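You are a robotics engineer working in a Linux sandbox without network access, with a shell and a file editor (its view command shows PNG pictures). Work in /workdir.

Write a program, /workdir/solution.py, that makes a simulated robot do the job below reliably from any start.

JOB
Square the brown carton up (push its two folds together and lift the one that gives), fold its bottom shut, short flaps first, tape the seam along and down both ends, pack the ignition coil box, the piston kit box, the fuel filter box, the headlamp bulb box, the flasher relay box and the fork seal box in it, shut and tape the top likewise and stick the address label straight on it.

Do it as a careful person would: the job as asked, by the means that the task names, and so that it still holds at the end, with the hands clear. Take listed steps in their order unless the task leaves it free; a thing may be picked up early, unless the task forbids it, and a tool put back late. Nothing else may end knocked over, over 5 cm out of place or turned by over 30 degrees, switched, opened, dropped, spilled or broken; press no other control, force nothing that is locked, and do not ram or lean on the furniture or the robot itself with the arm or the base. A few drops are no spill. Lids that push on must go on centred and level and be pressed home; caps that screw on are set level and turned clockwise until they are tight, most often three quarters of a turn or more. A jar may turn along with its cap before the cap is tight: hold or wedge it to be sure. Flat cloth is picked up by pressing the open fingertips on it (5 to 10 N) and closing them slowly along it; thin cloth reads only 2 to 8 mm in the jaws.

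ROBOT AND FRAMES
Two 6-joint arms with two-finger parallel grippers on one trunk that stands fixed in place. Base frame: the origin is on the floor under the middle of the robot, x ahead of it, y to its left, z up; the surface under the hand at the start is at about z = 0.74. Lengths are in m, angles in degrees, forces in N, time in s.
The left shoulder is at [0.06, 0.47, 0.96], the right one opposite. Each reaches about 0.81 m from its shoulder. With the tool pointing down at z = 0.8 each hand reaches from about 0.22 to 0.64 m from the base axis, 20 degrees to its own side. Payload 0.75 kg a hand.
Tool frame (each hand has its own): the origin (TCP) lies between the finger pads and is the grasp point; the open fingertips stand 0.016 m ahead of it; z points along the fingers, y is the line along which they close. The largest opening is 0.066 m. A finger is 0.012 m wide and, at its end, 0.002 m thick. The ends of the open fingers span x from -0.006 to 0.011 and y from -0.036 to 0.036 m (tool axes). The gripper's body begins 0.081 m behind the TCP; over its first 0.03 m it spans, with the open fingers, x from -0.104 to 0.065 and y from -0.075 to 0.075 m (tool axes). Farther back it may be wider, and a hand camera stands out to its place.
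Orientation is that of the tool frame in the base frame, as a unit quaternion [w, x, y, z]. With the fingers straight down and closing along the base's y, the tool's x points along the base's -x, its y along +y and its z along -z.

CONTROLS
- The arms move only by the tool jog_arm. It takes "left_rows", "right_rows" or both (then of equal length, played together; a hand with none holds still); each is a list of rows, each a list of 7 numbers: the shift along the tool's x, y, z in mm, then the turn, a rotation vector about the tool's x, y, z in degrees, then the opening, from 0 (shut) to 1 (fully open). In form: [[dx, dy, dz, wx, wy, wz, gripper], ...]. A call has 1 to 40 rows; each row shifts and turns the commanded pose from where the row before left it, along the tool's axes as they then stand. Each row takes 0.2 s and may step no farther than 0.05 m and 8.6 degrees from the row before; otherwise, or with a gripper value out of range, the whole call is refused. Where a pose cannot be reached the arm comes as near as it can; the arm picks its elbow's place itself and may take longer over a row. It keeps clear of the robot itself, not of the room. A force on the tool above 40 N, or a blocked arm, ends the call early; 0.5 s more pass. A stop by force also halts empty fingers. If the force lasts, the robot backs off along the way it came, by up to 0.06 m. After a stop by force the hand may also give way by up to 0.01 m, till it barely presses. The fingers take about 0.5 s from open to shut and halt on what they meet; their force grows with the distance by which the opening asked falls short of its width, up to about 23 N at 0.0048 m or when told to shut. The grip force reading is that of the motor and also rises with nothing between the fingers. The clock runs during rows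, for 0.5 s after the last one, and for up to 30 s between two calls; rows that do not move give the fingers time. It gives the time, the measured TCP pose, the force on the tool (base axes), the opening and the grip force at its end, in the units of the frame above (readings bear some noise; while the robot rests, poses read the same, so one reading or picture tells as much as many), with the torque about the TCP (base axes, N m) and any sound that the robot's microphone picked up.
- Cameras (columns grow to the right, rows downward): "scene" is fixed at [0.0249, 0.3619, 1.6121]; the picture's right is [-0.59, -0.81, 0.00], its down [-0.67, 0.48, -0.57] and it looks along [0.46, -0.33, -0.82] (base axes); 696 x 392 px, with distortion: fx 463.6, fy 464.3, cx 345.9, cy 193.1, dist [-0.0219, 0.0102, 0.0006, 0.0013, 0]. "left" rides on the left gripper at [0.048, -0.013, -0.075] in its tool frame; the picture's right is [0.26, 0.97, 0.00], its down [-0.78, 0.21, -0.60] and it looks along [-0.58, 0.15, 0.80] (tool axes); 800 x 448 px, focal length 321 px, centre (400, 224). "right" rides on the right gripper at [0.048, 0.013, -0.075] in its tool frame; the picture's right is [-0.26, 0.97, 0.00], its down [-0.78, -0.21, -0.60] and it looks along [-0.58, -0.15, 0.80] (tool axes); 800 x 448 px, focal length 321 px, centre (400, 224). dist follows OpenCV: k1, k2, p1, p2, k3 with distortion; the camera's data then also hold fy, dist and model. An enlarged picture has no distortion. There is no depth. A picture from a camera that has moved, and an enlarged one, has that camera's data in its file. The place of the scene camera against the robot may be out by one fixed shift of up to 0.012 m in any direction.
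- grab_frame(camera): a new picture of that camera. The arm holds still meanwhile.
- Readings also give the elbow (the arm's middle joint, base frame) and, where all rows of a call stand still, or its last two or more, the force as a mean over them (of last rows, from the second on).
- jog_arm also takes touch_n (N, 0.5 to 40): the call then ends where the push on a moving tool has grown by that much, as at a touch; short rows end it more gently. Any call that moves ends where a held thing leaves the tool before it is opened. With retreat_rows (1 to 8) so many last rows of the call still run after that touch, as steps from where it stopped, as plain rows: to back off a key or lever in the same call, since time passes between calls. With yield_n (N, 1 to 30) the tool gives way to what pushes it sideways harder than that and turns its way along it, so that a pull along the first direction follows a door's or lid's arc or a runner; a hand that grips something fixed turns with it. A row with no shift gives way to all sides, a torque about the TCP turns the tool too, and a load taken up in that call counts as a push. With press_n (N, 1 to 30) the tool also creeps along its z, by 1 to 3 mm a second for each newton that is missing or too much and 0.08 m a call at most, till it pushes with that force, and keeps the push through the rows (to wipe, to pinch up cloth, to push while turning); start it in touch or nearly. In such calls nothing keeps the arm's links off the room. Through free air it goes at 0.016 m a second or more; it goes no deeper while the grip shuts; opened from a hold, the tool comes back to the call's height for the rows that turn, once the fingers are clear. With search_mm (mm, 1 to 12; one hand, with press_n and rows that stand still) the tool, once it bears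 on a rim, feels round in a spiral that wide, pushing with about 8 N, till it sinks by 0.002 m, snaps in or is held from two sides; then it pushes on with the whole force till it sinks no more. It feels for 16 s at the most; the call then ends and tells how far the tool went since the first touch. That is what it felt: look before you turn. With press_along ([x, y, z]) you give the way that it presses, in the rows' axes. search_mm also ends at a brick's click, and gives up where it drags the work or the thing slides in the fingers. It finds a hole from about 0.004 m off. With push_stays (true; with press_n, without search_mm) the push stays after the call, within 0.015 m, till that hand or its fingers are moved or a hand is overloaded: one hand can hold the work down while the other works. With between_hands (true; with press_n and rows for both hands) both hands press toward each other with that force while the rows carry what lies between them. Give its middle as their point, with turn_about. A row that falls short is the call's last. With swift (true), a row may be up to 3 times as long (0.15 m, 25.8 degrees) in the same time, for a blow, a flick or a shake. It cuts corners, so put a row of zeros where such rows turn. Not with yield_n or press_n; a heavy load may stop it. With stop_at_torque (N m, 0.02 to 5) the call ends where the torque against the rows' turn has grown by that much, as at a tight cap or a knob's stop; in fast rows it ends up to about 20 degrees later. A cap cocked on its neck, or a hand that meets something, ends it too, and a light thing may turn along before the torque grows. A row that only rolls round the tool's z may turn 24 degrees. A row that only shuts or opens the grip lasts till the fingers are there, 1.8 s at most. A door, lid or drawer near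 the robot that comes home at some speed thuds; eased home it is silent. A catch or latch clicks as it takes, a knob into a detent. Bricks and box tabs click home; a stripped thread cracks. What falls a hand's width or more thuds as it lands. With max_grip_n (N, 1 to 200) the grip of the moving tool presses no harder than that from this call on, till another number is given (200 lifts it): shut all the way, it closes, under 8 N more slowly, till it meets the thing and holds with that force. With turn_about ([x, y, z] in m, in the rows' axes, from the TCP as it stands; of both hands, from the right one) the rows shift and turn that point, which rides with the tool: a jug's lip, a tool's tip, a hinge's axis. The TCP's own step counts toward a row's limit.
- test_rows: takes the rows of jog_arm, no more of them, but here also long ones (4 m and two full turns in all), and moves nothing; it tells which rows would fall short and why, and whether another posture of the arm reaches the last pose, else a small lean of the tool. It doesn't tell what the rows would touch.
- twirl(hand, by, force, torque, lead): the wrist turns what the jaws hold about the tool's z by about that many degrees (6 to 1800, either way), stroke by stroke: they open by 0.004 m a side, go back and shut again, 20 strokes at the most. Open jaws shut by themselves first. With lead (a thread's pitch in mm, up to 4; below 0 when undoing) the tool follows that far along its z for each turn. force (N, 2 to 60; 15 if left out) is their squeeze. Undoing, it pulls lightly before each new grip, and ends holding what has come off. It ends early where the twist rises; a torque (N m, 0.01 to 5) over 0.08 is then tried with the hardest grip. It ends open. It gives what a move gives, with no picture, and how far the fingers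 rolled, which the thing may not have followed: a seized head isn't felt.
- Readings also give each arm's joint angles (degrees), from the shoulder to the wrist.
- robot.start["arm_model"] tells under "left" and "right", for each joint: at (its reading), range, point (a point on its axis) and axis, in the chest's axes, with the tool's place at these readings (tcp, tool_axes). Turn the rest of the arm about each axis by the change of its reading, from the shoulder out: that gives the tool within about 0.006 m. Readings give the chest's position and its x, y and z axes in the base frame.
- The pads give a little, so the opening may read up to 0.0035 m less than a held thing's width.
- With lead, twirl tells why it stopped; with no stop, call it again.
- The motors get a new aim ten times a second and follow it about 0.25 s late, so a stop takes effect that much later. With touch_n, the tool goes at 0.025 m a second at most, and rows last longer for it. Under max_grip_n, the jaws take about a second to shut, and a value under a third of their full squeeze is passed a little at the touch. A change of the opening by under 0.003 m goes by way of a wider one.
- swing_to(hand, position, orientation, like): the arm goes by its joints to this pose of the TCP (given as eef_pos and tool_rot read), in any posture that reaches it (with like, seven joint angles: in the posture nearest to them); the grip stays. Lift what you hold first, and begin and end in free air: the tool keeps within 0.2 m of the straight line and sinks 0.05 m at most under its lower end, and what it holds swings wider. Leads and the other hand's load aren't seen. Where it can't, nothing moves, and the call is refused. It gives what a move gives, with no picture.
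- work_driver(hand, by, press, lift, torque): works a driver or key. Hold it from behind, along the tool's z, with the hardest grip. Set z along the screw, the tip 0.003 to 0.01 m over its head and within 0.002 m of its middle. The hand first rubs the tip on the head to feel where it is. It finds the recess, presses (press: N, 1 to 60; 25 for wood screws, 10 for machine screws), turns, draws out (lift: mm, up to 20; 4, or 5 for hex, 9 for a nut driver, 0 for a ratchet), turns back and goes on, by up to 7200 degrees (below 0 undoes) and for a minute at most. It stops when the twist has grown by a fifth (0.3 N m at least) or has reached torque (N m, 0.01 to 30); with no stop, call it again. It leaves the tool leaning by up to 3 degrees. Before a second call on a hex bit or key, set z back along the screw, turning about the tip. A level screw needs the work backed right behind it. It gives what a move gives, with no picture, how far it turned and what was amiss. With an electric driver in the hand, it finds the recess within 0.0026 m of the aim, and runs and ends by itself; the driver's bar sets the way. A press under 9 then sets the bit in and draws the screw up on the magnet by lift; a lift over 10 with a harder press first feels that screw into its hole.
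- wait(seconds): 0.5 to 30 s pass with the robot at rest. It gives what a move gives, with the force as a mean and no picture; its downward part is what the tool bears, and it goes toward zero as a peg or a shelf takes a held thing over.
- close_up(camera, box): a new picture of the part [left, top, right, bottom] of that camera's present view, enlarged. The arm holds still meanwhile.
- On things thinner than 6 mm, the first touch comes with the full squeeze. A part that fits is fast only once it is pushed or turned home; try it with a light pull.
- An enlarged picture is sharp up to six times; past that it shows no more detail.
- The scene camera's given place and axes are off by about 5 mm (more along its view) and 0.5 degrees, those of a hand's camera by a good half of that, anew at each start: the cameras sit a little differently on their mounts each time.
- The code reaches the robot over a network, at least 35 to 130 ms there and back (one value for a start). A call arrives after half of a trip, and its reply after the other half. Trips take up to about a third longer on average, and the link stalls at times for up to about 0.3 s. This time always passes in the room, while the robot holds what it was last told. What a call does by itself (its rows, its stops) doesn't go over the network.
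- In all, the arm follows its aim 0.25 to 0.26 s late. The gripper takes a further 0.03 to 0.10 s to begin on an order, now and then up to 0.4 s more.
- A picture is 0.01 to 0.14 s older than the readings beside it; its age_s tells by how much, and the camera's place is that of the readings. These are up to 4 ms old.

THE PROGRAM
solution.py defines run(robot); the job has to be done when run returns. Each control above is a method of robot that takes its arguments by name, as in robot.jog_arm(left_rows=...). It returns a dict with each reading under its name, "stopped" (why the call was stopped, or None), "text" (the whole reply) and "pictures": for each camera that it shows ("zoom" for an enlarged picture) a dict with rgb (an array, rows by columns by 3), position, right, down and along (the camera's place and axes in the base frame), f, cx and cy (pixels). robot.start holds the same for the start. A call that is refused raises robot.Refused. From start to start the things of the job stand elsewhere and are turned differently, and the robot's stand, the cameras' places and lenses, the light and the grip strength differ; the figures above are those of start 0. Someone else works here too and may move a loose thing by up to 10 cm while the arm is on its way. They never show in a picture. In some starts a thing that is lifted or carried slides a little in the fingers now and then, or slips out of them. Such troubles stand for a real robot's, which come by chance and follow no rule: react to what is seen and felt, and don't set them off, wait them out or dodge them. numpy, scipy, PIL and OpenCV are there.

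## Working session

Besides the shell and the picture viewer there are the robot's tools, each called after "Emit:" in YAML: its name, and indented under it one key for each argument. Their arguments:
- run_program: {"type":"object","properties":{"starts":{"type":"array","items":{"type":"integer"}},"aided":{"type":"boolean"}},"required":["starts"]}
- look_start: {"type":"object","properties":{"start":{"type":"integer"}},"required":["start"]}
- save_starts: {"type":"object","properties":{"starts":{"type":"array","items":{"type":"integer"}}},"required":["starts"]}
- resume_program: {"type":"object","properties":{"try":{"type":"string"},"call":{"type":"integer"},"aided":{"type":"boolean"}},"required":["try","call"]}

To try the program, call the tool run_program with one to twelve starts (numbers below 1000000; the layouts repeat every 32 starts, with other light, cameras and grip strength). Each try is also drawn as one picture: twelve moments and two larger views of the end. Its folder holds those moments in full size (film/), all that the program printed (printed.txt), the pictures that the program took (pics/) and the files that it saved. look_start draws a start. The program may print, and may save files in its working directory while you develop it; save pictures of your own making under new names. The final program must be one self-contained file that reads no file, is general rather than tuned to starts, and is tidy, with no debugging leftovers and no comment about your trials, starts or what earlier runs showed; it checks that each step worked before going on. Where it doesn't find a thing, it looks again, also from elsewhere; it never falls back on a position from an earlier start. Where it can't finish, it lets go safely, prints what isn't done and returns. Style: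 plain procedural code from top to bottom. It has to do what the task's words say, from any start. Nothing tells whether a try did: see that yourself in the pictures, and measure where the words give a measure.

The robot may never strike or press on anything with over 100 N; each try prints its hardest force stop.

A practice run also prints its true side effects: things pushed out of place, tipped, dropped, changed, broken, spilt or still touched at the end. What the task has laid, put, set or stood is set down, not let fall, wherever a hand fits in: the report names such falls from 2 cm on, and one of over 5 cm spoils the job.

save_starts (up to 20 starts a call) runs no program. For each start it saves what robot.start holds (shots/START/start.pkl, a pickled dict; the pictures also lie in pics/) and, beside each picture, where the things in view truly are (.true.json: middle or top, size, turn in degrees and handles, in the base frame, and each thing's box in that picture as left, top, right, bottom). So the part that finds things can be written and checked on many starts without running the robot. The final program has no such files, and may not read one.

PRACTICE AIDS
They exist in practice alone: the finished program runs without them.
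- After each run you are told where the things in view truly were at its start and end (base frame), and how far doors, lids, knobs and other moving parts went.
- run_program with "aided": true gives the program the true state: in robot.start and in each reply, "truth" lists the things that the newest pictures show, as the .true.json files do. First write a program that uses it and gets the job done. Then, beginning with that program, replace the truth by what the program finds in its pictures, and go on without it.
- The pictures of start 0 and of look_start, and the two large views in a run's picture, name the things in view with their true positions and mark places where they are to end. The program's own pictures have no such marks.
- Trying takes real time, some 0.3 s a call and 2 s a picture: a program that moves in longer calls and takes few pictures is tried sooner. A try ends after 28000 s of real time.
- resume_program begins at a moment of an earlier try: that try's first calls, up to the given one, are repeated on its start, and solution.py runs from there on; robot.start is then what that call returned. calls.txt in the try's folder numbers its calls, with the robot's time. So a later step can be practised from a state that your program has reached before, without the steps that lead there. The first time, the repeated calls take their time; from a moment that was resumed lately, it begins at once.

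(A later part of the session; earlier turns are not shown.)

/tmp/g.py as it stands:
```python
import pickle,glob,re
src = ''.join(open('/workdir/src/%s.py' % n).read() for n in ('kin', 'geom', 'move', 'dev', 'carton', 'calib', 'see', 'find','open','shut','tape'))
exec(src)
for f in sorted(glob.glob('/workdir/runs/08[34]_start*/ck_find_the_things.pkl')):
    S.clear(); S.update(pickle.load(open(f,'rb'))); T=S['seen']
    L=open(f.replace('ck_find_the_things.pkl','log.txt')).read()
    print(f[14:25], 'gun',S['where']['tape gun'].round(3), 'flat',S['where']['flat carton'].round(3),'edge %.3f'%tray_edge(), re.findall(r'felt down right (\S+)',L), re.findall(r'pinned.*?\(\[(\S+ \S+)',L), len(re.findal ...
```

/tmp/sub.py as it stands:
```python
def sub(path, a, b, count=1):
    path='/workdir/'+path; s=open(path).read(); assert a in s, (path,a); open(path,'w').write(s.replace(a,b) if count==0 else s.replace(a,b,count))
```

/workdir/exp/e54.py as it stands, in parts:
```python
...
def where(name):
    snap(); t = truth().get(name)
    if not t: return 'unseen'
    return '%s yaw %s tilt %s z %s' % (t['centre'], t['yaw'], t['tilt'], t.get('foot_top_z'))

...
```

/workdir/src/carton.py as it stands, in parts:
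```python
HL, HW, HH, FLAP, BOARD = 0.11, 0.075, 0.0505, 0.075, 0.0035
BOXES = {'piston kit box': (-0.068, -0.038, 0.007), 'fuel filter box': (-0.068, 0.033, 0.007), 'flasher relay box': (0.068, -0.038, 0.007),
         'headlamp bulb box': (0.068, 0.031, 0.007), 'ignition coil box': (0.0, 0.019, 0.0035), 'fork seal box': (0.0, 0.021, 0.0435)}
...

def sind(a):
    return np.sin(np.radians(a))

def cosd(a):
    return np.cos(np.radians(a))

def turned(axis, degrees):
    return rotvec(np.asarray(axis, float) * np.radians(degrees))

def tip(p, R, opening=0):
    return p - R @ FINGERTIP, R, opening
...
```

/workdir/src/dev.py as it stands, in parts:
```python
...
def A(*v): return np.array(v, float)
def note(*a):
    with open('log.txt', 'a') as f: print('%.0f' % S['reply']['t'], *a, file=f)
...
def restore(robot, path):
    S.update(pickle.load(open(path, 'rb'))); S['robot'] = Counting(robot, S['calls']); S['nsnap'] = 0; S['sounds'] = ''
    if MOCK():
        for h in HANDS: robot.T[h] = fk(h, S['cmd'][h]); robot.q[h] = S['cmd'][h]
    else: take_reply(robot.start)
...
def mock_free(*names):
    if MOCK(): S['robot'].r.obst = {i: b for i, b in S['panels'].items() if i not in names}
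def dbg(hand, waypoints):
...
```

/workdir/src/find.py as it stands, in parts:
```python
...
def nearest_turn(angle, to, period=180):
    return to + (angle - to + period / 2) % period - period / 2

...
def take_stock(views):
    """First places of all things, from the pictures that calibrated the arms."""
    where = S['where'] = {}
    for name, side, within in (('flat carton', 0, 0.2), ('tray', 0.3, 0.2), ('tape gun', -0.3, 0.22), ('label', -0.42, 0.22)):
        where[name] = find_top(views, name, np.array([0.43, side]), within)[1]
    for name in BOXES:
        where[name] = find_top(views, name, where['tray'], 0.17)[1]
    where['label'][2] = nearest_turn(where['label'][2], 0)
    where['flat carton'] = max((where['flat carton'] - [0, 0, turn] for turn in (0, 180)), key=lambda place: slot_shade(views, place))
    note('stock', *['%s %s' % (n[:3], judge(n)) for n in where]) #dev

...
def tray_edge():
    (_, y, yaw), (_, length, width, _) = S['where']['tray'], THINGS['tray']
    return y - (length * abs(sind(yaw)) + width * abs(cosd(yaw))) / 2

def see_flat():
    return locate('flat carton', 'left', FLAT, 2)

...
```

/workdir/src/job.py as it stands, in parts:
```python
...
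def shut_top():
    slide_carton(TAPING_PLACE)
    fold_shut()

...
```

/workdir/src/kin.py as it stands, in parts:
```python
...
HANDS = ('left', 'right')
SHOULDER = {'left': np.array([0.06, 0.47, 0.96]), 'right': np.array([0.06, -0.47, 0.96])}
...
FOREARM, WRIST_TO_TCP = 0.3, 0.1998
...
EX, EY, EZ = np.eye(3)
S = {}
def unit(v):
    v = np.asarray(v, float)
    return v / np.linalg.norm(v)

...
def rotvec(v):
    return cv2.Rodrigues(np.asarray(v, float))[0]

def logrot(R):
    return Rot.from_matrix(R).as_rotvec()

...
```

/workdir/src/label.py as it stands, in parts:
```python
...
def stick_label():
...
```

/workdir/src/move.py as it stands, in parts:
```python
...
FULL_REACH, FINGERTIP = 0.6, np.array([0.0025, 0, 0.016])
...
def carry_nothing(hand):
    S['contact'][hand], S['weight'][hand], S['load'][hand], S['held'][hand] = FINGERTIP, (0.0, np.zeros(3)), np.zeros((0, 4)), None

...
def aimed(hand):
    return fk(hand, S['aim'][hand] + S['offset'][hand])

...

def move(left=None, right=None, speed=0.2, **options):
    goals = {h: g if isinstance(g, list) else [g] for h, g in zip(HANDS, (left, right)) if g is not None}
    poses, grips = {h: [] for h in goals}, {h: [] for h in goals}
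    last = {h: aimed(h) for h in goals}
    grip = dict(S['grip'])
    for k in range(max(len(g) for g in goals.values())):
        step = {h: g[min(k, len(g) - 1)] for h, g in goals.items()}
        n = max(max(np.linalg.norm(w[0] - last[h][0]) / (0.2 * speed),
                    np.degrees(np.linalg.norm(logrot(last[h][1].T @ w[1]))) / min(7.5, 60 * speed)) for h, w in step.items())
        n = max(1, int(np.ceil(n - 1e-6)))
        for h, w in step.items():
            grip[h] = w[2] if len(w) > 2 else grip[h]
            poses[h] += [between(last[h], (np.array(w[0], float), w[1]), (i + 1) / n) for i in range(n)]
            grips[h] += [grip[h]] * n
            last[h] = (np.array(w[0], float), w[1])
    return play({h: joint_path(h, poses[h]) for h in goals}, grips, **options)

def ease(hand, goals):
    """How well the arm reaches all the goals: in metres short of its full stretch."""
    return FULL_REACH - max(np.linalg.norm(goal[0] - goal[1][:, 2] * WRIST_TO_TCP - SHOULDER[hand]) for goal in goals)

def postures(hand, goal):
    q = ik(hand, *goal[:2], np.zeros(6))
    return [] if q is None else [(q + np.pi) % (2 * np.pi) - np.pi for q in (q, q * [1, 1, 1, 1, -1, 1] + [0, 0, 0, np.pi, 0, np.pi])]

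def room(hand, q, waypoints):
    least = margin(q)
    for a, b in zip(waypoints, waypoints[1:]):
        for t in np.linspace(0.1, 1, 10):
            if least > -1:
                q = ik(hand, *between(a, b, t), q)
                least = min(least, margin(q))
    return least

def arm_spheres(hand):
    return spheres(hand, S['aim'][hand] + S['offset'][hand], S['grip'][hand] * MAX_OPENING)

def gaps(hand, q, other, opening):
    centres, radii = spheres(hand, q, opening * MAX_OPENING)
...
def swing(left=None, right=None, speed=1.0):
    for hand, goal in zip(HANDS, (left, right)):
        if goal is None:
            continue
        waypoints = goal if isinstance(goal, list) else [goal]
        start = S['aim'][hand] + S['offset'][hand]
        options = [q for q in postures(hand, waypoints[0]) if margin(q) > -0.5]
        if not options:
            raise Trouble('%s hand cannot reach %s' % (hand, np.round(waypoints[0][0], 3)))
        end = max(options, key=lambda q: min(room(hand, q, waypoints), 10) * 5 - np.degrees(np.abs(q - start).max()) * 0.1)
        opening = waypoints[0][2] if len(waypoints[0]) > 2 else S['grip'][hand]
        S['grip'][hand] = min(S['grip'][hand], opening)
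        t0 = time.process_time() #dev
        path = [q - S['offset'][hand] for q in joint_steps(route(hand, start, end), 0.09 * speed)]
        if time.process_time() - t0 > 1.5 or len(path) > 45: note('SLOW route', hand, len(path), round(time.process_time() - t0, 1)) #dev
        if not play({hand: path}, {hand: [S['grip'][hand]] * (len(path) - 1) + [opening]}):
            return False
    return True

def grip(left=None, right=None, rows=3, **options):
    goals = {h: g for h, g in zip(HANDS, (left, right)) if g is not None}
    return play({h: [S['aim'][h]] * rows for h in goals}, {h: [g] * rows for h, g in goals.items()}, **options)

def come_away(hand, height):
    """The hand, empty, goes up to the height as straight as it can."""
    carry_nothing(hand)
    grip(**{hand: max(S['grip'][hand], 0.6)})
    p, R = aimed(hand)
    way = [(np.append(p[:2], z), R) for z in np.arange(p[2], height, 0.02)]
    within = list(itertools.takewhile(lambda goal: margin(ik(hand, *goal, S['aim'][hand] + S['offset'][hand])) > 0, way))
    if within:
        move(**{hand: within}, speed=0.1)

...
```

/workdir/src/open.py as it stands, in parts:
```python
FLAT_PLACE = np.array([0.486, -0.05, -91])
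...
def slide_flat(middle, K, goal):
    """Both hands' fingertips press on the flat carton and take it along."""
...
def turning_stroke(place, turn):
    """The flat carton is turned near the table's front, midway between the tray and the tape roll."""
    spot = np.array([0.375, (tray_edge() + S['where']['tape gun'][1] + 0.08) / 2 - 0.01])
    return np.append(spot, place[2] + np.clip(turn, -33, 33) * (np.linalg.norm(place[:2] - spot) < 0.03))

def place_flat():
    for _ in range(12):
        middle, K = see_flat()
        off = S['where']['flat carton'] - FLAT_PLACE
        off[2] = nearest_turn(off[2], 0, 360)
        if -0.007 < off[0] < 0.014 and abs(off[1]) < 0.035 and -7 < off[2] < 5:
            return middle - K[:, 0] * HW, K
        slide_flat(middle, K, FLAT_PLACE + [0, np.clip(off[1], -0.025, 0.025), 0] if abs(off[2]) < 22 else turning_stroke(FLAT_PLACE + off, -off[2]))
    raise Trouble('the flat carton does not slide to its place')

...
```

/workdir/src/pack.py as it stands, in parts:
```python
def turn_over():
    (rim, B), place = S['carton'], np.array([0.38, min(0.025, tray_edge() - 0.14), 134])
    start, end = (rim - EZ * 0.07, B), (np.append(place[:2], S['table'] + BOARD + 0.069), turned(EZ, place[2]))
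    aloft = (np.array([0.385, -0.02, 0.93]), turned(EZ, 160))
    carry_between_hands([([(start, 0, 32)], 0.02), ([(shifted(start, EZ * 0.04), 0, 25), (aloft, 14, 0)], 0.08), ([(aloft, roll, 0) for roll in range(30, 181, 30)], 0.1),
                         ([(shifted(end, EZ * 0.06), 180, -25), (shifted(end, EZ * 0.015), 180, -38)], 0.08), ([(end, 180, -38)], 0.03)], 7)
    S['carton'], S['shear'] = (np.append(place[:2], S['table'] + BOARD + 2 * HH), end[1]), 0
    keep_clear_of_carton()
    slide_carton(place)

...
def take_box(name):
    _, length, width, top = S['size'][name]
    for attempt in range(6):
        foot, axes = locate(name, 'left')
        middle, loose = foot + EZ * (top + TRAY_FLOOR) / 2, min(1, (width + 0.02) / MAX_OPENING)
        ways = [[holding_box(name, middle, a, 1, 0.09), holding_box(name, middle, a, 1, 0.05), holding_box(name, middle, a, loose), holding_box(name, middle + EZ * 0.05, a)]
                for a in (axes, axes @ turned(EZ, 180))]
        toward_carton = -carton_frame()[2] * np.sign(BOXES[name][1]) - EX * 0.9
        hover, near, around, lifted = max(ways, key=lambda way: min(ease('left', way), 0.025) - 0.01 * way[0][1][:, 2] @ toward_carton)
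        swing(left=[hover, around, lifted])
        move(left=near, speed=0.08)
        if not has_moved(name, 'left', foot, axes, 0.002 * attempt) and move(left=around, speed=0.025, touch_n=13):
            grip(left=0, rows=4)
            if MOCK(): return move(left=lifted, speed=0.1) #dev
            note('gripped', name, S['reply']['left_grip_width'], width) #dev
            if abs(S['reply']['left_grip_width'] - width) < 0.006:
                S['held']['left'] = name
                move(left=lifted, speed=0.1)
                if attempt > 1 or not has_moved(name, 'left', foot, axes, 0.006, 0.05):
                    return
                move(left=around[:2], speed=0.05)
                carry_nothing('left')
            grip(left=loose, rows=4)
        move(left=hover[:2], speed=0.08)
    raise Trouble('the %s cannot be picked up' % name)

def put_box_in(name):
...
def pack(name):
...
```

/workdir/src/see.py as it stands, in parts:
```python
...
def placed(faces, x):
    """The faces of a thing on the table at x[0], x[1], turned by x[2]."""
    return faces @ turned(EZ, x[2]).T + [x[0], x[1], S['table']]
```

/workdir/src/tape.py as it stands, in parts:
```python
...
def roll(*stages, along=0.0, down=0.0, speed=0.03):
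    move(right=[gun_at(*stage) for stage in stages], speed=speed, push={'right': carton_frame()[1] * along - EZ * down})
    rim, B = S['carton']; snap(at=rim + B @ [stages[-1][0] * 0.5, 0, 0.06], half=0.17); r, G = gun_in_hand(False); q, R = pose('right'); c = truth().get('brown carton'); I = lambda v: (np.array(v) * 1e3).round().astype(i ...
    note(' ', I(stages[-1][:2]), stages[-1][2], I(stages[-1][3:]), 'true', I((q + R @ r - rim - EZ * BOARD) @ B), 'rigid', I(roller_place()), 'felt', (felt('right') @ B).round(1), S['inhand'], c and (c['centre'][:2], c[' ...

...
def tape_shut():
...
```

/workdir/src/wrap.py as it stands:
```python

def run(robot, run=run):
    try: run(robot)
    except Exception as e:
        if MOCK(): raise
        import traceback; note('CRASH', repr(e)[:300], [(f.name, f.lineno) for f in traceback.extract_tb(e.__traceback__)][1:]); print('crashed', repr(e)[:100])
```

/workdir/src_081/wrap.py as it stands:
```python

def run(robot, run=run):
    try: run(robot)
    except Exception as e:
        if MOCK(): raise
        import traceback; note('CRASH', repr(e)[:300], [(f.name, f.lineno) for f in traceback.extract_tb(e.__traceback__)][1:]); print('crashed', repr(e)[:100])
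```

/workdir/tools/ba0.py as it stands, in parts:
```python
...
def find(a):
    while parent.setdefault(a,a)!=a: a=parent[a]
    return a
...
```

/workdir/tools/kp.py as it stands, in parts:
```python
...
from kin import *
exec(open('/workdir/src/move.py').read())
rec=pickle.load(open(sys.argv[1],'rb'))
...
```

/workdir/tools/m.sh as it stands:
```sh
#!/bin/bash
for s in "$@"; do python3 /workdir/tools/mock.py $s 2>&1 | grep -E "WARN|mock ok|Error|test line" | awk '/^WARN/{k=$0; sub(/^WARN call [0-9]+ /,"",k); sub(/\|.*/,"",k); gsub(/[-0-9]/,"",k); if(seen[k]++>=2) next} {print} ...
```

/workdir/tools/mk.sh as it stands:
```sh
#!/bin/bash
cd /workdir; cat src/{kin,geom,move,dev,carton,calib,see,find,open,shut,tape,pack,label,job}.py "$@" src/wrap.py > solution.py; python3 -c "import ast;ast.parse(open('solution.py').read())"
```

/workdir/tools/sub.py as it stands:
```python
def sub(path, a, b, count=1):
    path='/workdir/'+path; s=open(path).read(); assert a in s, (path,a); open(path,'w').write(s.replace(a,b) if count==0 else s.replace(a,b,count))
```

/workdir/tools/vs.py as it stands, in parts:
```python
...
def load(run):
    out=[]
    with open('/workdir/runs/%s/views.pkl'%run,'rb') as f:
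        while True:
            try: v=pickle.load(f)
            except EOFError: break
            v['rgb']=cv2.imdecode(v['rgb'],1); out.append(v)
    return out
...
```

```bash
cd /workdir && sed -n 75,129p src/calib.py && python3 - <<'E'
exec(open('tools/sub.py').read())
sub('src/move.py','''def ease(hand, goals):
    """How well the arm reaches all the goals: in metres short of its full stretch."""
    return FULL_REACH - max(np.linalg.norm(goal[0] - goal[1][:, 2] * WRIST_TO_TCP - SHOULDER[hand]) for goal in goals)

''','')
sub('src/move.py','''def move(left=None, right=None, speed=0.2, **options):
    goals = {h: g if isinstance(g, list) else [g] for h, g in zip(HANDS, (left, right)) if g is not None}
''','''def ease(hand, goals):
    """How well the arm reaches all the goals: in metres short of its full stretch."""
    return FULL_REACH - max(np.linalg.norm(goal[0] - goal[1][:, 2] * WRIST_TO_TCP - SHOULDER[hand]) for goal in goals)

def within_reach(hand, goal):
    """The goal, leant toward the shoulder about the hand's point of contact as far as the arm needs it."""
    pivot = goal[0] + goal[1] @ S['contact'][hand]
    for lean in range(15):
        turn = turned(unit(np.cross(SHOULDER[hand] - pivot, goal[1][:, 2])), lean)
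        leant = (pivot + turn @ (goal[0] - pivot), turn @ goal[1], *goal[2:])
        if ease(hand, [leant]) > 0.011:
            break
    if lean: note('LEAN', hand, lean, goal[0]) #dev
    return leant

def waypoints_of(left, right):
    return {h: [within_reach(h, goal) for goal in (g if isinstance(g, list) else [g])] for h, g in zip(HANDS, (left, right)) if g is not None}

def move(left=None, right=None, speed=0.2, **options):
    goals = waypoints_of(left, right)
''')
sub('src/move.py','''    for hand, goal in zip(HANDS, (left, right)):
        if goal is None:
            continue
        waypoints = goal if isinstance(goal, list) else [goal]
''','''    for hand, waypoints in waypoints_of(left, right).items():
''')
sub('src/carton.py','''def sind(a):
    return np.sin(np.radians(a))

def cosd(a):
    return np.cos(np.radians(a))

def turned(axis, degrees):
    return rotvec(np.asarray(axis, float) * np.radians(degrees))

''','')
sub('src/kin.py','''def logrot(R):''','''def sind(a):
    return np.sin(np.radians(a))

def cosd(a):
    return np.cos(np.radians(a))

def turned(axis, degrees):
    return rotvec(np.asarray(axis, float) * np.radians(degrees))

def logrot(R):''')
sub('src/open.py','''def place_flat():
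    for _ in range(12):
        middle, K = see_flat()
        off = S['where']['flat carton'] - FLAT_PLACE
        off[2] = nearest_turn(off[2], 0, 360)
        if -0.007 < off[0] < 0.014 and abs(off[1]) < 0.035 and -7 < off[2] < 5:
            return middle - K[:, 0] * HW, K
        slide_flat(middle, K, FLAT_PLACE + [0, np.clip(off[1], -0.025, 0.025), 0] if abs(off[2]) < 22 else turning_stroke(FLAT_PLACE + off, -off[2]))
''','''def room_at_fold(place):
    """How far the hand at the fold of the flat carton stays from the middle of the tape roll."""
    return np.linalg.norm(placed(np.array([0.243, -0.108, 0]), place) - placed(np.array([0.124, 0.025, 0]), S['where']['tape gun']))

def place_flat():
    for _ in range(12):
        middle, K = see_flat()
        off = S['where']['flat carton'] - FLAT_PLACE
        off[2] = nearest_turn(off[2], 0, 360)
        goal = FLAT_PLACE + [0, np.clip(off[1], -0.025, 0.025), 0]
        while room_at_fold(goal) < 0.086 and goal[2] > -96:
            goal += [0, 0.002 * (goal[1] < tray_edge() - 0.19), -1]
        roomy = room_at_fold(FLAT_PLACE + off) > min(0.078, room_at_fold(goal) - 0.008)
        note('room', room_at_fold(FLAT_PLACE + off).round(3), room_at_fold(goal).round(3), goal) #dev
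        if roomy and -0.007 < off[0] < 0.014 and abs(off[1]) < 0.037 and -8 < off[2] < 5:
            return middle - K[:, 0] * HW, K
        slide_flat(middle, K, goal if abs(off[2]) < 22 else turning_stroke(FLAT_PLACE + off, -off[2]))
''')
sub('src/find.py','''    where['label'][2] = nearest_turn(where['label'][2], 0)
''','''    for name in ('label', 'tape gun'):
        where[name][2] = nearest_turn(where[name][2], 0)
''')
sub('src/pack.py','''    (rim, B), place = S['carton'], np.array([0.38, min(0.025, tray_edge() - 0.14), 134])
''','''    short = np.clip(0.16 - tray_edge(), 0, None)
    (rim, B), place = S['carton'], np.array([0.38 - min(0.6 * short, 0.018), 0.023 - short, 134 - min(120 * short, 4)])
''')
sub('src/pack.py','''                S['held']['left'] = name
''','''                S['held']['left'], S['way back'] = name, [lifted[:2], around[:2]]
''')
sub('src/job.py','''        p, R = aimed(hand)
        move(**{hand: (np.append(p[:2], S['table'] + 0.02), R)}, speed=0.025, touch_n=12)
''','''        swing(left=S['way back'], speed=0.7)
        move(left=S['way back'], speed=0.025, touch_n=15)
        carry_nothing(hand)
        grip(left=1)
''')
E
cat > /tmp/g2.py <<'E'
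exec(open('/tmp/g.py').read().split('for f in')[0])
for f in sorted(glob.glob('/workdir/runs/08[34]_start*/ck_find_the_things.pkl')):
    S.clear(); S.update(pickle.load(open(f,'rb'))); S['where']['tape gun'][2]=nearest_turn(S['where']['tape gun'][2],0)
    off=S['where']['flat carton']-FLAT_PLACE
    goal = FLAT_PLACE + [0, np.clip(off[1], -0.025, 0.025), 0]; r0=room_at_fold(goal)
    while room_at_fold(goal) < 0.086 and goal[2] > -96:
        goal += [0, 0.002 * (goal[1] < tray_edge() - 0.19), -1]
    print(f[14:25], round(r0,3), round(room_at_fold(goal),3), goal)
E
python3 /tmp/g2.py; tools/mk.sh && tools/m.sh 3 2 12 | grep -v 'q5\|test line\|body.: 0\|fold_\|hold_again\|put_box_in ' | tail -15; grep LEAN /tmp/mock/log.txt | tail -30
```

```text
        weight = 2 * (1 + (error / max(0.8, 20 * 0.75 ** k)) ** 2) ** (-0.5 if k < 12 else -1) * (seen[:, 2] > 0.08)
        by_point = (np.eye(2, 3) - seen[:, :2, None] / depth[:, None] * EZ) @ axes[picture].transpose(0, 2, 1) * (f * weight / depth[:, 0])[:, None, None]
        by_x = np.concatenate([-by_point, np.cross(by_point, toward[:, None])], axis=2) @ rates[picture]
        miss = (miss * weight[:, None])[..., None]
        inverse = np.linalg.inv(add_up(spot, by_point.transpose(0, 2, 1) @ by_point) + np.eye(3) * 100)
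        mixed, pull = add_up(spot, by_point.transpose(0, 2, 1) @ by_x), add_up(spot, by_point.transpose(0, 2, 1) @ miss)
        flat = lambda a: a.reshape(-1, a.shape[-1])
        normal = flat(by_x).T @ flat(by_x) - flat(mixed).T @ flat(inverse @ mixed) + np.diag(spread ** -2)
        step = np.linalg.solve(normal, (flat(mixed).T @ flat(inverse @ pull) - flat(by_x).T @ flat(miss))[:, 0] - x / spread ** 2)
        x += step
        points -= (inverse @ (pull + mixed @ step[:, None]))[..., 0]
    S['ba'] = dict(points=points, good=np.bincount(spot, error < 1) >= 3, count=np.bincount(picture, error < 1, count), x=x, cov=np.linalg.inv(normal), error=error) #dev
    return np.bincount(picture, error < 1, count)

def looking(hand, eye, target, roll):
    """The hand's pose in which its camera, at the eye, has the target a little above the open fingers."""
    shift, turn = S['mount'][hand]
    R = tool(target - eye, -EY) @ turned(EZ, roll) @ turned(EX, -14) @ turn.T
    return eye - R @ shift, R, 1

def look_at(hand, target, eye, rolls=range(0, 360, 20)):
    """A picture of the target from the eye's place, or from as near to it as the arm gets."""
    other, here, dice = arm_spheres(HANDS[hand == 'left']), S['aim'][hand] + S['offset'][hand], np.random.default_rng(0)
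    for spread in np.linspace(0, 0.15, 31):
        near = eye + dice.normal(0, spread, 3)
        goals = [looking(hand, near, target, roll) for roll in rolls]
        options = [(np.abs(q - here).max(), goal) for goal in goals for q in postures(hand, goal)
                   if margin(q) > 6 and abs(q[4]) > 0.25 and gaps(hand, q, other, 1).min() > 0.015]
        if options:
            swing(**{hand: min(options, key=lambda option: option[0])[1]})
            return take_picture(hand)
    raise Trouble('the %s camera gets no view' % hand)

SURVEY = [(0.30, 0.30, 1.10, 0.50, 0.33, -30), (0.49, 0.38, 1.00, 0.65, -0.05, -60), (0.21, -0.02, 1.17, 0.50, -0.15, 150), (0.21, -0.03, 1.15, 0.50, 0.00, 150),
          (0.49, 0.40, 1.10, 0.45, -0.15, -150), (0.44, 0.40, 0.96, 0.60, -0.10, -105), (0.28, 0.02, 1.05, 0.55, 0.10, -60), (0.32, 0.02, 1.00, 0.60, 0.10, -60),
          (0.30, 0.05, 1.13, 0.65, 0.25, -45), (0.30, 0.17, 0.95, 0.50, 0.10, -75), (0.43, 0.39, 0.96, 0.60, 0.00, -75), (0.49, 0.34, 1.00, 0.60, -0.10, 75)]

def park(*hands):
    for hand in hands:
        swing(**{hand: (np.array([0.27, 0.36 * np.sign(SHOULDER[hand][1]), 1.02]), tool(-EZ + EX * 0.2, -EX), 1)})

def calibrate():
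    """Pictures from many postures tell how far the arms and their cameras are from where they are read."""
    views = []
    park('right')
    for hand, side in zip(HANDS, (1, -1)):
        for x, y, z, far, across, roll in SURVEY:
            views.append(look_at(hand, np.array([far, across * side, 0.76]), np.array([x, y * side, z]), [roll * side]))
        S['clear'][hand], S['gain'][hand] = finger_mask(views[-len(SURVEY):]), colour_gain(views[-len(SURVEY):])
        park(hand)
    matched = adjust(views, *find_tracks(views))
    note('calibrated', matched.astype(int).tolist(), [np.degrees(S['offset'][h]).round(1).tolist() for h in HANDS], (S['ba']['x'][24:].reshape(-1, 6).std(0) * 1e3).round(1)) #dev
    if min((matched.reshape(2, -1) >= 15).sum(axis=1)) < len(SURVEY) / 2:
        raise Trouble('the cameras show too little to calibrate the arms')
    return [prepare(v) for v in views]
083_start11 0.098 0.098 [  0.486  -0.025 -91.   ]
083_start13 0.081 0.091 [  0.486  -0.021 -93.   ]
083_start14 0.099 0.099 [  0.486  -0.03  -91.   ]
083_start15 0.121 0.121 [  0.486  -0.025 -91.   ]
083_start16 0.119 0.119 [  0.486  -0.025 -91.   ]
083_start19 0.109 0.109 [  0.486  -0.025 -91.   ]
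083_start2/ 0.095 0.095 [  0.486  -0.025 -91.   ]
083_start9/ 0.085 0.09 [  0.486  -0.023 -92.   ]
084_start20 0.109 0.109 [  0.486  -0.025 -91.   ]
084_start21 0.087 0.087 [  0.486  -0.025 -91.   ]
084_start22 0.086 0.091 [  0.486  -0.028 -92.   ]
084_start23 0.105 0.105 [  0.486  -0.029 -91.   ]
084_start24 0.084 0.088 [  0.486  -0.023 -92.   ]
084_start25 0.12 0.12 [  0.486  -0.035 -91.   ]
084_start26 0.058 0.086 [  0.486  -0.065 -96.   ]
084_start27 0.126 0.126 [  0.486  -0.025 -91.   ]
WARN call 372 {'left jump': -2} | tape_seam move(left=[shifted(across, EZ * 0.02), shifted(aside, EZ * 0.02), shif
mock ok, t=1162
WARN call 409 {'left jump': -2} | tape_seam move(left=[shifted(across, EZ * 0.02), shifted(aside, EZ * 0.02), shif
mock ok, t=1243
WARN call 373 {'left jump': -2} | tape_seam move(left=[shifted(across, EZ * 0.02), shifted(aside, EZ * 0.02), shif
mock ok, t=1181
133 LEAN left 1 [ 0.414 -0.024  0.99 ]
154 LEAN left 1 [ 0.449 -0.032  0.99 ]
135 LEAN left 1 [ 0.405 -0.061  0.967]
154 LEAN left 1 [ 0.435 -0.06   0.966]
```

```bash
cd /workdir && cat > exp/e57.py <<'E'
def run(robot):
    import os
    restore(robot, '/workdir/runs/%s/ck_tape_its_bottom.pkl' % os.environ['RUN'])
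    mock_free()
    turn_over()
    note('place', S['carton'][0])
    for name in BOXES: pack(name)
    shut_top(); tape_shut(); stick_label()
E
tools/mk.sh exp/e57.py; for r in 084_start21 084_start26 083_start13; do rm -f /tmp/mock/log.txt; echo == $r; RUN=$r tools/m.sh 3 | grep -v 'q5\|test line\|body.: 0' | cut -c1-200; grep 'LEAN\|ease\|place\|SLOW' /tmp/mock/log.txt; done
```

```text
== 084_start21
WARN call 22 {'left left': -6, 'left right': -2} | put_box_in move(left=way_in[3:], speed=0.025, touch_n=20)
WARN call 23 {'left far': -1, 'left left': -6, 'left right': -2} | put_box_in grip(left=loose, rows=4)
WARN call 24 {'left far': -5, 'left right': -3} | put_box_in move(left=[(*w[:2], loose) for w in way_in[-2::-1] if w[0][2] > aimed(
WARN call 35 {'left left': -2, 'left right': -8} | put_box_in move(left=way_in[3:], speed=0.025, touch_n=20)
WARN call 50 {'left right': -3} | put_box_in move(left=[(*w[:2], loose) for w in way_in[-2::-1] if w[0][2] > aimed(
WARN call 102 {'right right': -11} | fold_short_flap move(**{hand: pad(-20), other: around}, speed=0.08)
WARN call 103 {'right right': -11} | fold_short_flap move(**{other: [holding] * 4})
WARN call 109 {'left body': -9, 'right right': -11} | fold_short_flap move(**{hand: [pad(angle - 12, shift), pad(angle, shift)], other: hold
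WARN call 123 {'right body': -5} | fold_short_flap move(**{hand: [pad(angle - 12, shift), pad(angle, shift)], other: hold
WARN call 135 {'left body': -2} | fold_long_flaps press_long_flap('left', by_the_edge)
WARN call 137 {'left body': -2} | fold_long_flaps move(left=[flap('left', 45, 0.018, 3, 0.002), flap('left', 25, 0.018, 
WARN call 179 {'left jump': 0} | tape_seam move(left=[shifted(across, EZ * 0.02), shifted(aside, EZ * 0.02), shif
mock ok, t=628
549 LEAN left 5 [0.482 0.026 0.905]
549 LEAN left 4 [0.467 0.005 0.855]
549 LEAN left 4 [0.467 0.005 0.893]
13 LEAN left 4 [0.474 0.015 0.863]
13 LEAN left 4 [0.469 0.008 0.855]
14 LEAN left 4 [0.467 0.005 0.855]
15 LEAN left 4 [0.467 0.005 0.893]
42 place [0.38  0.023 0.847]
65 ease piston kit box [90, 65, 41, 47, 49]
106 ease fuel filter box [122, 90, 58, 62, 64]
148 ease flasher relay box [90, 66, 37, 28, 30]
192 ease headlamp bulb box [122, 90, 54, 45, 47]
234 ease ignition coil box [122, 89, 55, 52, 56]
271 ease fork seal box [123, 90, 57, 53, 55]
341 released l e[0 -3 18] F[2 -5 -16] w20 r e[2 2 24] F[2 1 -25] w46 ([0.426, 0.034, 0.742], -91.0, 0) 
370 released l e[0 -3 14] F[4 -7 -15] w66 r e[6 4 27] F[5 5 -23] w20 ([0.426, 0.034, 0.742], -91.0, 0) 
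520 SLOW route right 55 0.2
== 084_start26
WARN call 22 {'left left': -13} | put_box_in move(left=way_in[3:], speed=0.025, touch_n=20)
WARN call 23 {'left left': -13} | put_box_in grip(left=loose, rows=4)
WARN call 35 {'left left': -6, 'left right': 0} | put_box_in move(left=way_in[3:], speed=0.025, touch_n=20)
WARN call 36 {'left left': -6, 'left right': 0} | put_box_in grip(left=loose, rows=4)
WARN call 102 {'right right': -3} | fold_short_flap move(**{hand: pad(-20), other: around}, speed=0.08)
WARN call 103 {'right right': -3} | fold_short_flap move(**{other: [holding] * 4})
WARN call 109 {'left body': -7, 'right right': -3} | fold_short_flap move(**{hand: [pad(angle - 12, shift), pad(angle, shift)], other: hold
WARN call 153 {'left jump': 0} | fold_long_flaps move(left=[flap('left', 90, -0.017, 35, 0.02), shifted(across, EZ * 0.
WARN call 179 {'left jump': -2} | tape_seam move(left=[shifted(across, EZ * 0.02), shifted(aside, EZ * 0.02), shif
mock ok, t=620
734 LEAN left 2 [0.434 0.051 0.881]
25 LEAN left 2 [0.434 0.051 0.881]
30 LEAN left 1 [0.439 0.055 0.829]
30 LEAN left 2 [0.449 0.063 0.884]
44 place [ 0.362 -0.01   0.844]
65 ease piston kit box [77, 51, 26, 30, 32]
102 ease fuel filter box [108, 74, 41, 45, 46]
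142 ease flasher relay box [77, 51, 21, 12, 13]
182 ease headlamp bulb box [108, 74, 38, 28, 29]
222 ease ignition coil box [108, 74, 39, 35, 38]
257 ease fork seal box [108, 74, 40, 36, 37]
277 LEAN left 2 [0.452 0.066 0.873]
287 LEAN left 1 [0.442 0.058 0.831]
327 released l e[-1 -3 17] F[2 -5 -16] w20 r e[2 2 24] F[2 1 -24] w46 ([0.426, 0.034, 0.742], -91.0, 0) 
356 released l e[1 -2 14] F[4 -7 -15] w66 r e[6 4 27] F[5 5 -23] w20 ([0.426, 0.034, 0.742], -91.0, 0) 
507 SLOW route right 55 0.2
== 083_start13
WARN call 22 {'left left': -6} | put_box_in move(left=way_in[3:], speed=0.025, touch_n=20)
WARN call 23 {'left left': -6} | put_box_in grip(left=loose, rows=4)
WARN call 36 {'left left': 0, 'left right': -7} | put_box_in move(left=way_in[3:], speed=0.025, touch_n=20)
WARN call 37 {'left left': 0, 'left right': -7} | put_box_in grip(left=loose, rows=4)
WARN call 52 {'left right': -2} | put_box_in move(left=[(*w[:2], loose) for w in way_in[-2::-1] if w[0][2] > aimed(
WARN call 76 {'left right': -7} | put_box_in move(left=way_in[3:], speed=0.025, touch_n=20)
WARN call 104 {'right right': -4} | fold_short_flap move(**{hand: pad(-20), other: around}, speed=0.08)
WARN call 105 {'right right': -4} | fold_short_flap move(**{other: [holding] * 4})
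WARN call 111 {'left body': -5, 'right right': -4} | fold_short_flap move(**{hand: [pad(angle - 12, shift), pad(angle, shift)], other: hold
WARN call 137 {'left body': -2} | fold_long_flaps press_long_flap('left', by_the_edge)
WARN call 139 {'left body': -2} | fold_long_flaps move(left=[flap('left', 45, 0.018, 3, 0.002), flap('left', 25, 0.018, 
WARN call 155 {'left jump': 0} | fold_long_flaps move(left=[flap('left', 90, -0.017, 35, 0.02), shifted(across, EZ * 0.
WARN call 181 {'left jump': -2} | tape_seam move(left=[shifted(across, EZ * 0.02), shifted(aside, EZ * 0.02), shif
mock ok, t=620
42 place [0.38  0.023 0.844]
66 ease piston kit box [92, 66, 42, 47, 49]
109 ease fuel filter box [124, 91, 58, 62, 64]
146 ease flasher relay box [92, 67, 38, 28, 30]
146 SLOW route left 52 0.1
193 ease headlamp bulb box [124, 91, 55, 45, 47]
233 ease ignition coil box [124, 90, 56, 53, 56]
269 ease fork seal box [124, 91, 58, 54, 55]
336 released l e[0 -3 17] F[2 -5 -16] w20 r e[2 2 24] F[2 1 -25] w46 ([0.426, 0.034, 0.742], -91.0, 0) 
365 released l e[1 -3 14] F[4 -7 -15] w66 r e[6 4 27] F[5 5 -23] w20 ([0.426, 0.034, 0.742], -91.0, 0) 
514 SLOW route right 53 0.2
```

```bash
cd /workdir && python3 - <<'E'
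exec(open('tools/sub.py').read())
sub('src/pack.py','''    short = np.clip(0.16 - tray_edge(), 0, None)
    (rim, B), place = S['carton'], np.array([0.38 - min(0.6 * short, 0.018), 0.023 - short, 134 - min(120 * short, 4)])
''','''    """The carton comes to stand beside the tray, where the left hand reaches all of its floor."""
    short = max(0.164 - tray_edge(), 0)
    (rim, B), place = S['carton'], np.array([0.38 - min(0.5 * short, 0.018), 0.027 - short, 134 - min(110 * short, 4)])
''')
E
cat > /tmp/g3.py <<'E'
import pickle
src = ''.join(open('/workdir/src/%s.py' % n).read() for n in ('kin', 'geom', 'move', 'dev', 'carton', 'calib', 'see', 'find','open','shut','tape','pack'))
exec(src)
S.update(pickle.load(open('/workdir/runs/083_start13/ck_pack_the_fuel_filter_box.pkl','rb')))
print(np.degrees(S['offset']['left']).round(1))
class Stop(Exception): pass
def swing(left,speed): dbg('left',left); raise Stop
note=lambda *a:0
for place in ((0.382,0.029,134),(0.362,-0.01,130)):
  S['carton']=(A(*place[:2],0.844),turned(EZ,place[2]))
  for name in BOXES:
    print(name,flush=True)
    try: put_box_in(name)
    except Stop: pass
E
python3 /tmp/g3.py 2>&1 | cut -c1-200; grep -n "def margin" -A5 src/kin.py
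```

```text
[ 0.1 -0.2  0.1 -0.   2.3  1.8]
piston kit box
test line left [[-68 23 -11 32 73 -124] [-64 34 -21 28 77 -116] [-60 45 -31 28 75 -113] [-60 49 -29 34 61 -123] [-60 53 -28 35 58 -126]]
test line left [[-68 23 -11 -148 -73 56] [-64 34 -21 -152 -77 64] [-60 45 -31 -152 -75 67] [-60 49 -29 -146 -61 57] [-60 53 -28 -145 -58 54]]
fuel filter box
test line left [[-44 17 -2 -30 60 109] [-46 30 -12 -28 65 102] [-48 41 -24 -28 65 101] [-48 46 -23 -32 50 110] [-48 51 -22 -35 46 114]]
test line left [[-44 17 -2 150 -60 -71] [-46 30 -12 152 -65 -78] [-48 41 -24 152 -65 -79] [-48 46 -23 148 -50 -70] [-48 51 -22 145 -46 -66]]
flasher relay box
test line left [[-68 23 -11 32 73 -124] [-63 34 -20 28 76 -116] [-60 46 -33 22 93 -104] [-60 54 -38 20 98 -101] [-60 58 -37 20 94 -102]]
test line left [[-68 23 -11 -148 -73 56] [-63 34 -20 -152 -76 64] [-60 46 -33 -158 -93 76] [-60 54 -38 -160 -98 79] [-60 58 -37 -160 -94 78]]
headlamp bulb box
test line left [[-44 16 -2 -30 60 108] [-46 29 -12 -28 66 102] [-48 42 -26 -25 84 91] [-48 50 -30 -26 89 89] [-48 54 -29 -26 85 91]]
test line left [[-44 16 -2 150 -60 -72] [-46 29 -12 152 -66 -78] [-48 42 -26 155 -84 -89] [-48 50 -30 154 -89 -91] [-48 54 -29 154 -85 -89]]
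ignition coil box
test line left [[-46 16 -2 -30 59 107] [-47 29 -12 -28 65 102] [-48 41 -25 -26 75 96] [-48 47 -27 -27 71 97] [-48 52 -25 -28 66 100]]
test line left [[-46 16 -2 150 -59 -73] [-47 29 -12 152 -65 -78] [-48 41 -25 154 -75 -84] [-48 47 -27 153 -71 -83] [-48 52 -25 152 -66 -80]]
fork seal box
test line left [[-45 17 -1 -30 58 108] [-47 30 -12 -28 64 102] [-48 42 -25 -26 74 96] [-48 48 -26 -27 70 98] [-48 49 -26 -27 68 99]]
test line left [[-45 17 -1 150 -58 -72] [-47 30 -12 152 -64 -78] [-48 42 -25 154 -74 -84] [-48 48 -26 153 -70 -82] [-48 49 -26 153 -68 -81]]
piston kit box
test line left [[-71 27 -18 32 75 -122] [-67 39 -29 27 80 -114] [-64 50 -42 27 79 -111] [-64 54 -39 32 65 -120] [-64 58 -38 33 62 -122]]
test line left [[-71 27 -18 -148 -75 58] [-67 39 -29 -153 -80 66] [-64 50 -42 -153 -79 69] [-64 54 -39 -148 -65 60] [-64 58 -38 -147 -62 58]]
fuel filter box
test line left [[-48 21 -8 -30 61 107] [-50 34 -19 -27 68 101] [-52 46 -33 -27 69 98] [-52 51 -32 -31 54 107] [-52 55 -31 -33 50 110]]
test line left [[-48 21 -8 150 -61 -73] [-50 34 -19 153 -68 -79] [-52 46 -33 153 -69 -82] [-52 51 -32 149 -54 -73] [-52 55 -31 147 -50 -70]]
flasher relay box
test line left [[-71 27 -18 32 74 -122] [-67 39 -29 27 79 -114] [-64 52 -44 22 98 -102] [-63 61 -51 20 105 -98] [-63 64 -50 20 100 -100]]
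test line left [[-71 27 -18 -148 -74 58] [-67 39 -29 -153 -79 66] [-64 52 -44 -158 -98 78] [-63 61 -51 -160 -105 82] [-63 64 -50 -160 -100 80]]
headlamp bulb box
test line left [[-48 20 -8 -29 61 107] [-50 34 -19 -27 68 101] [-52 47 -35 -25 87 89] [-52 55 -41 -26 94 86] [-52 59 -40 -26 90 88]]
test line left [[-48 20 -8 151 -61 -73] [-50 34 -19 153 -68 -79] [-52 47 -35 155 -87 -91] [-52 55 -41 154 -94 -94] [-52 59 -40 154 -90 -92]]
ignition coil box
test line left [[-50 20 -8 -29 61 105] [-51 34 -20 -27 68 100] [-52 46 -35 -26 79 93] [-52 52 -36 -26 75 95] [-52 56 -35 -27 70 98]]
test line left [[-50 20 -8 151 -61 -75] [-51 34 -20 153 -68 -80] [-52 46 -35 154 -79 -87] [-52 52 -36 154 -75 -85] [-52 56 -35 153 -70 -82]]
fork seal box
test line left [[-50 21 -7 -29 60 106] [-51 34 -19 -27 67 100] [-52 47 -34 -26 77 94] [-52 53 -36 -26 74 96] [-52 54 -35 -26 72 97]]
test line left [[-50 21 -7 151 -60 -74] [-51 34 -19 153 -67 -80] [-52 47 -34 154 -77 -86] [-52 53 -36 154 -74 -84] [-52 54 -35 154 -72 -83]]
90:def margin(q):
91-    return -9.0 if q is None else np.degrees(min((q - JOINT_LOW).min(), (JOINT_HIGH - q).min()))
92-
93-def quat_mat(q):
94-    return Rot.from_quat([q[1], q[2], q[3], q[0]]).as_matrix()
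95-
```

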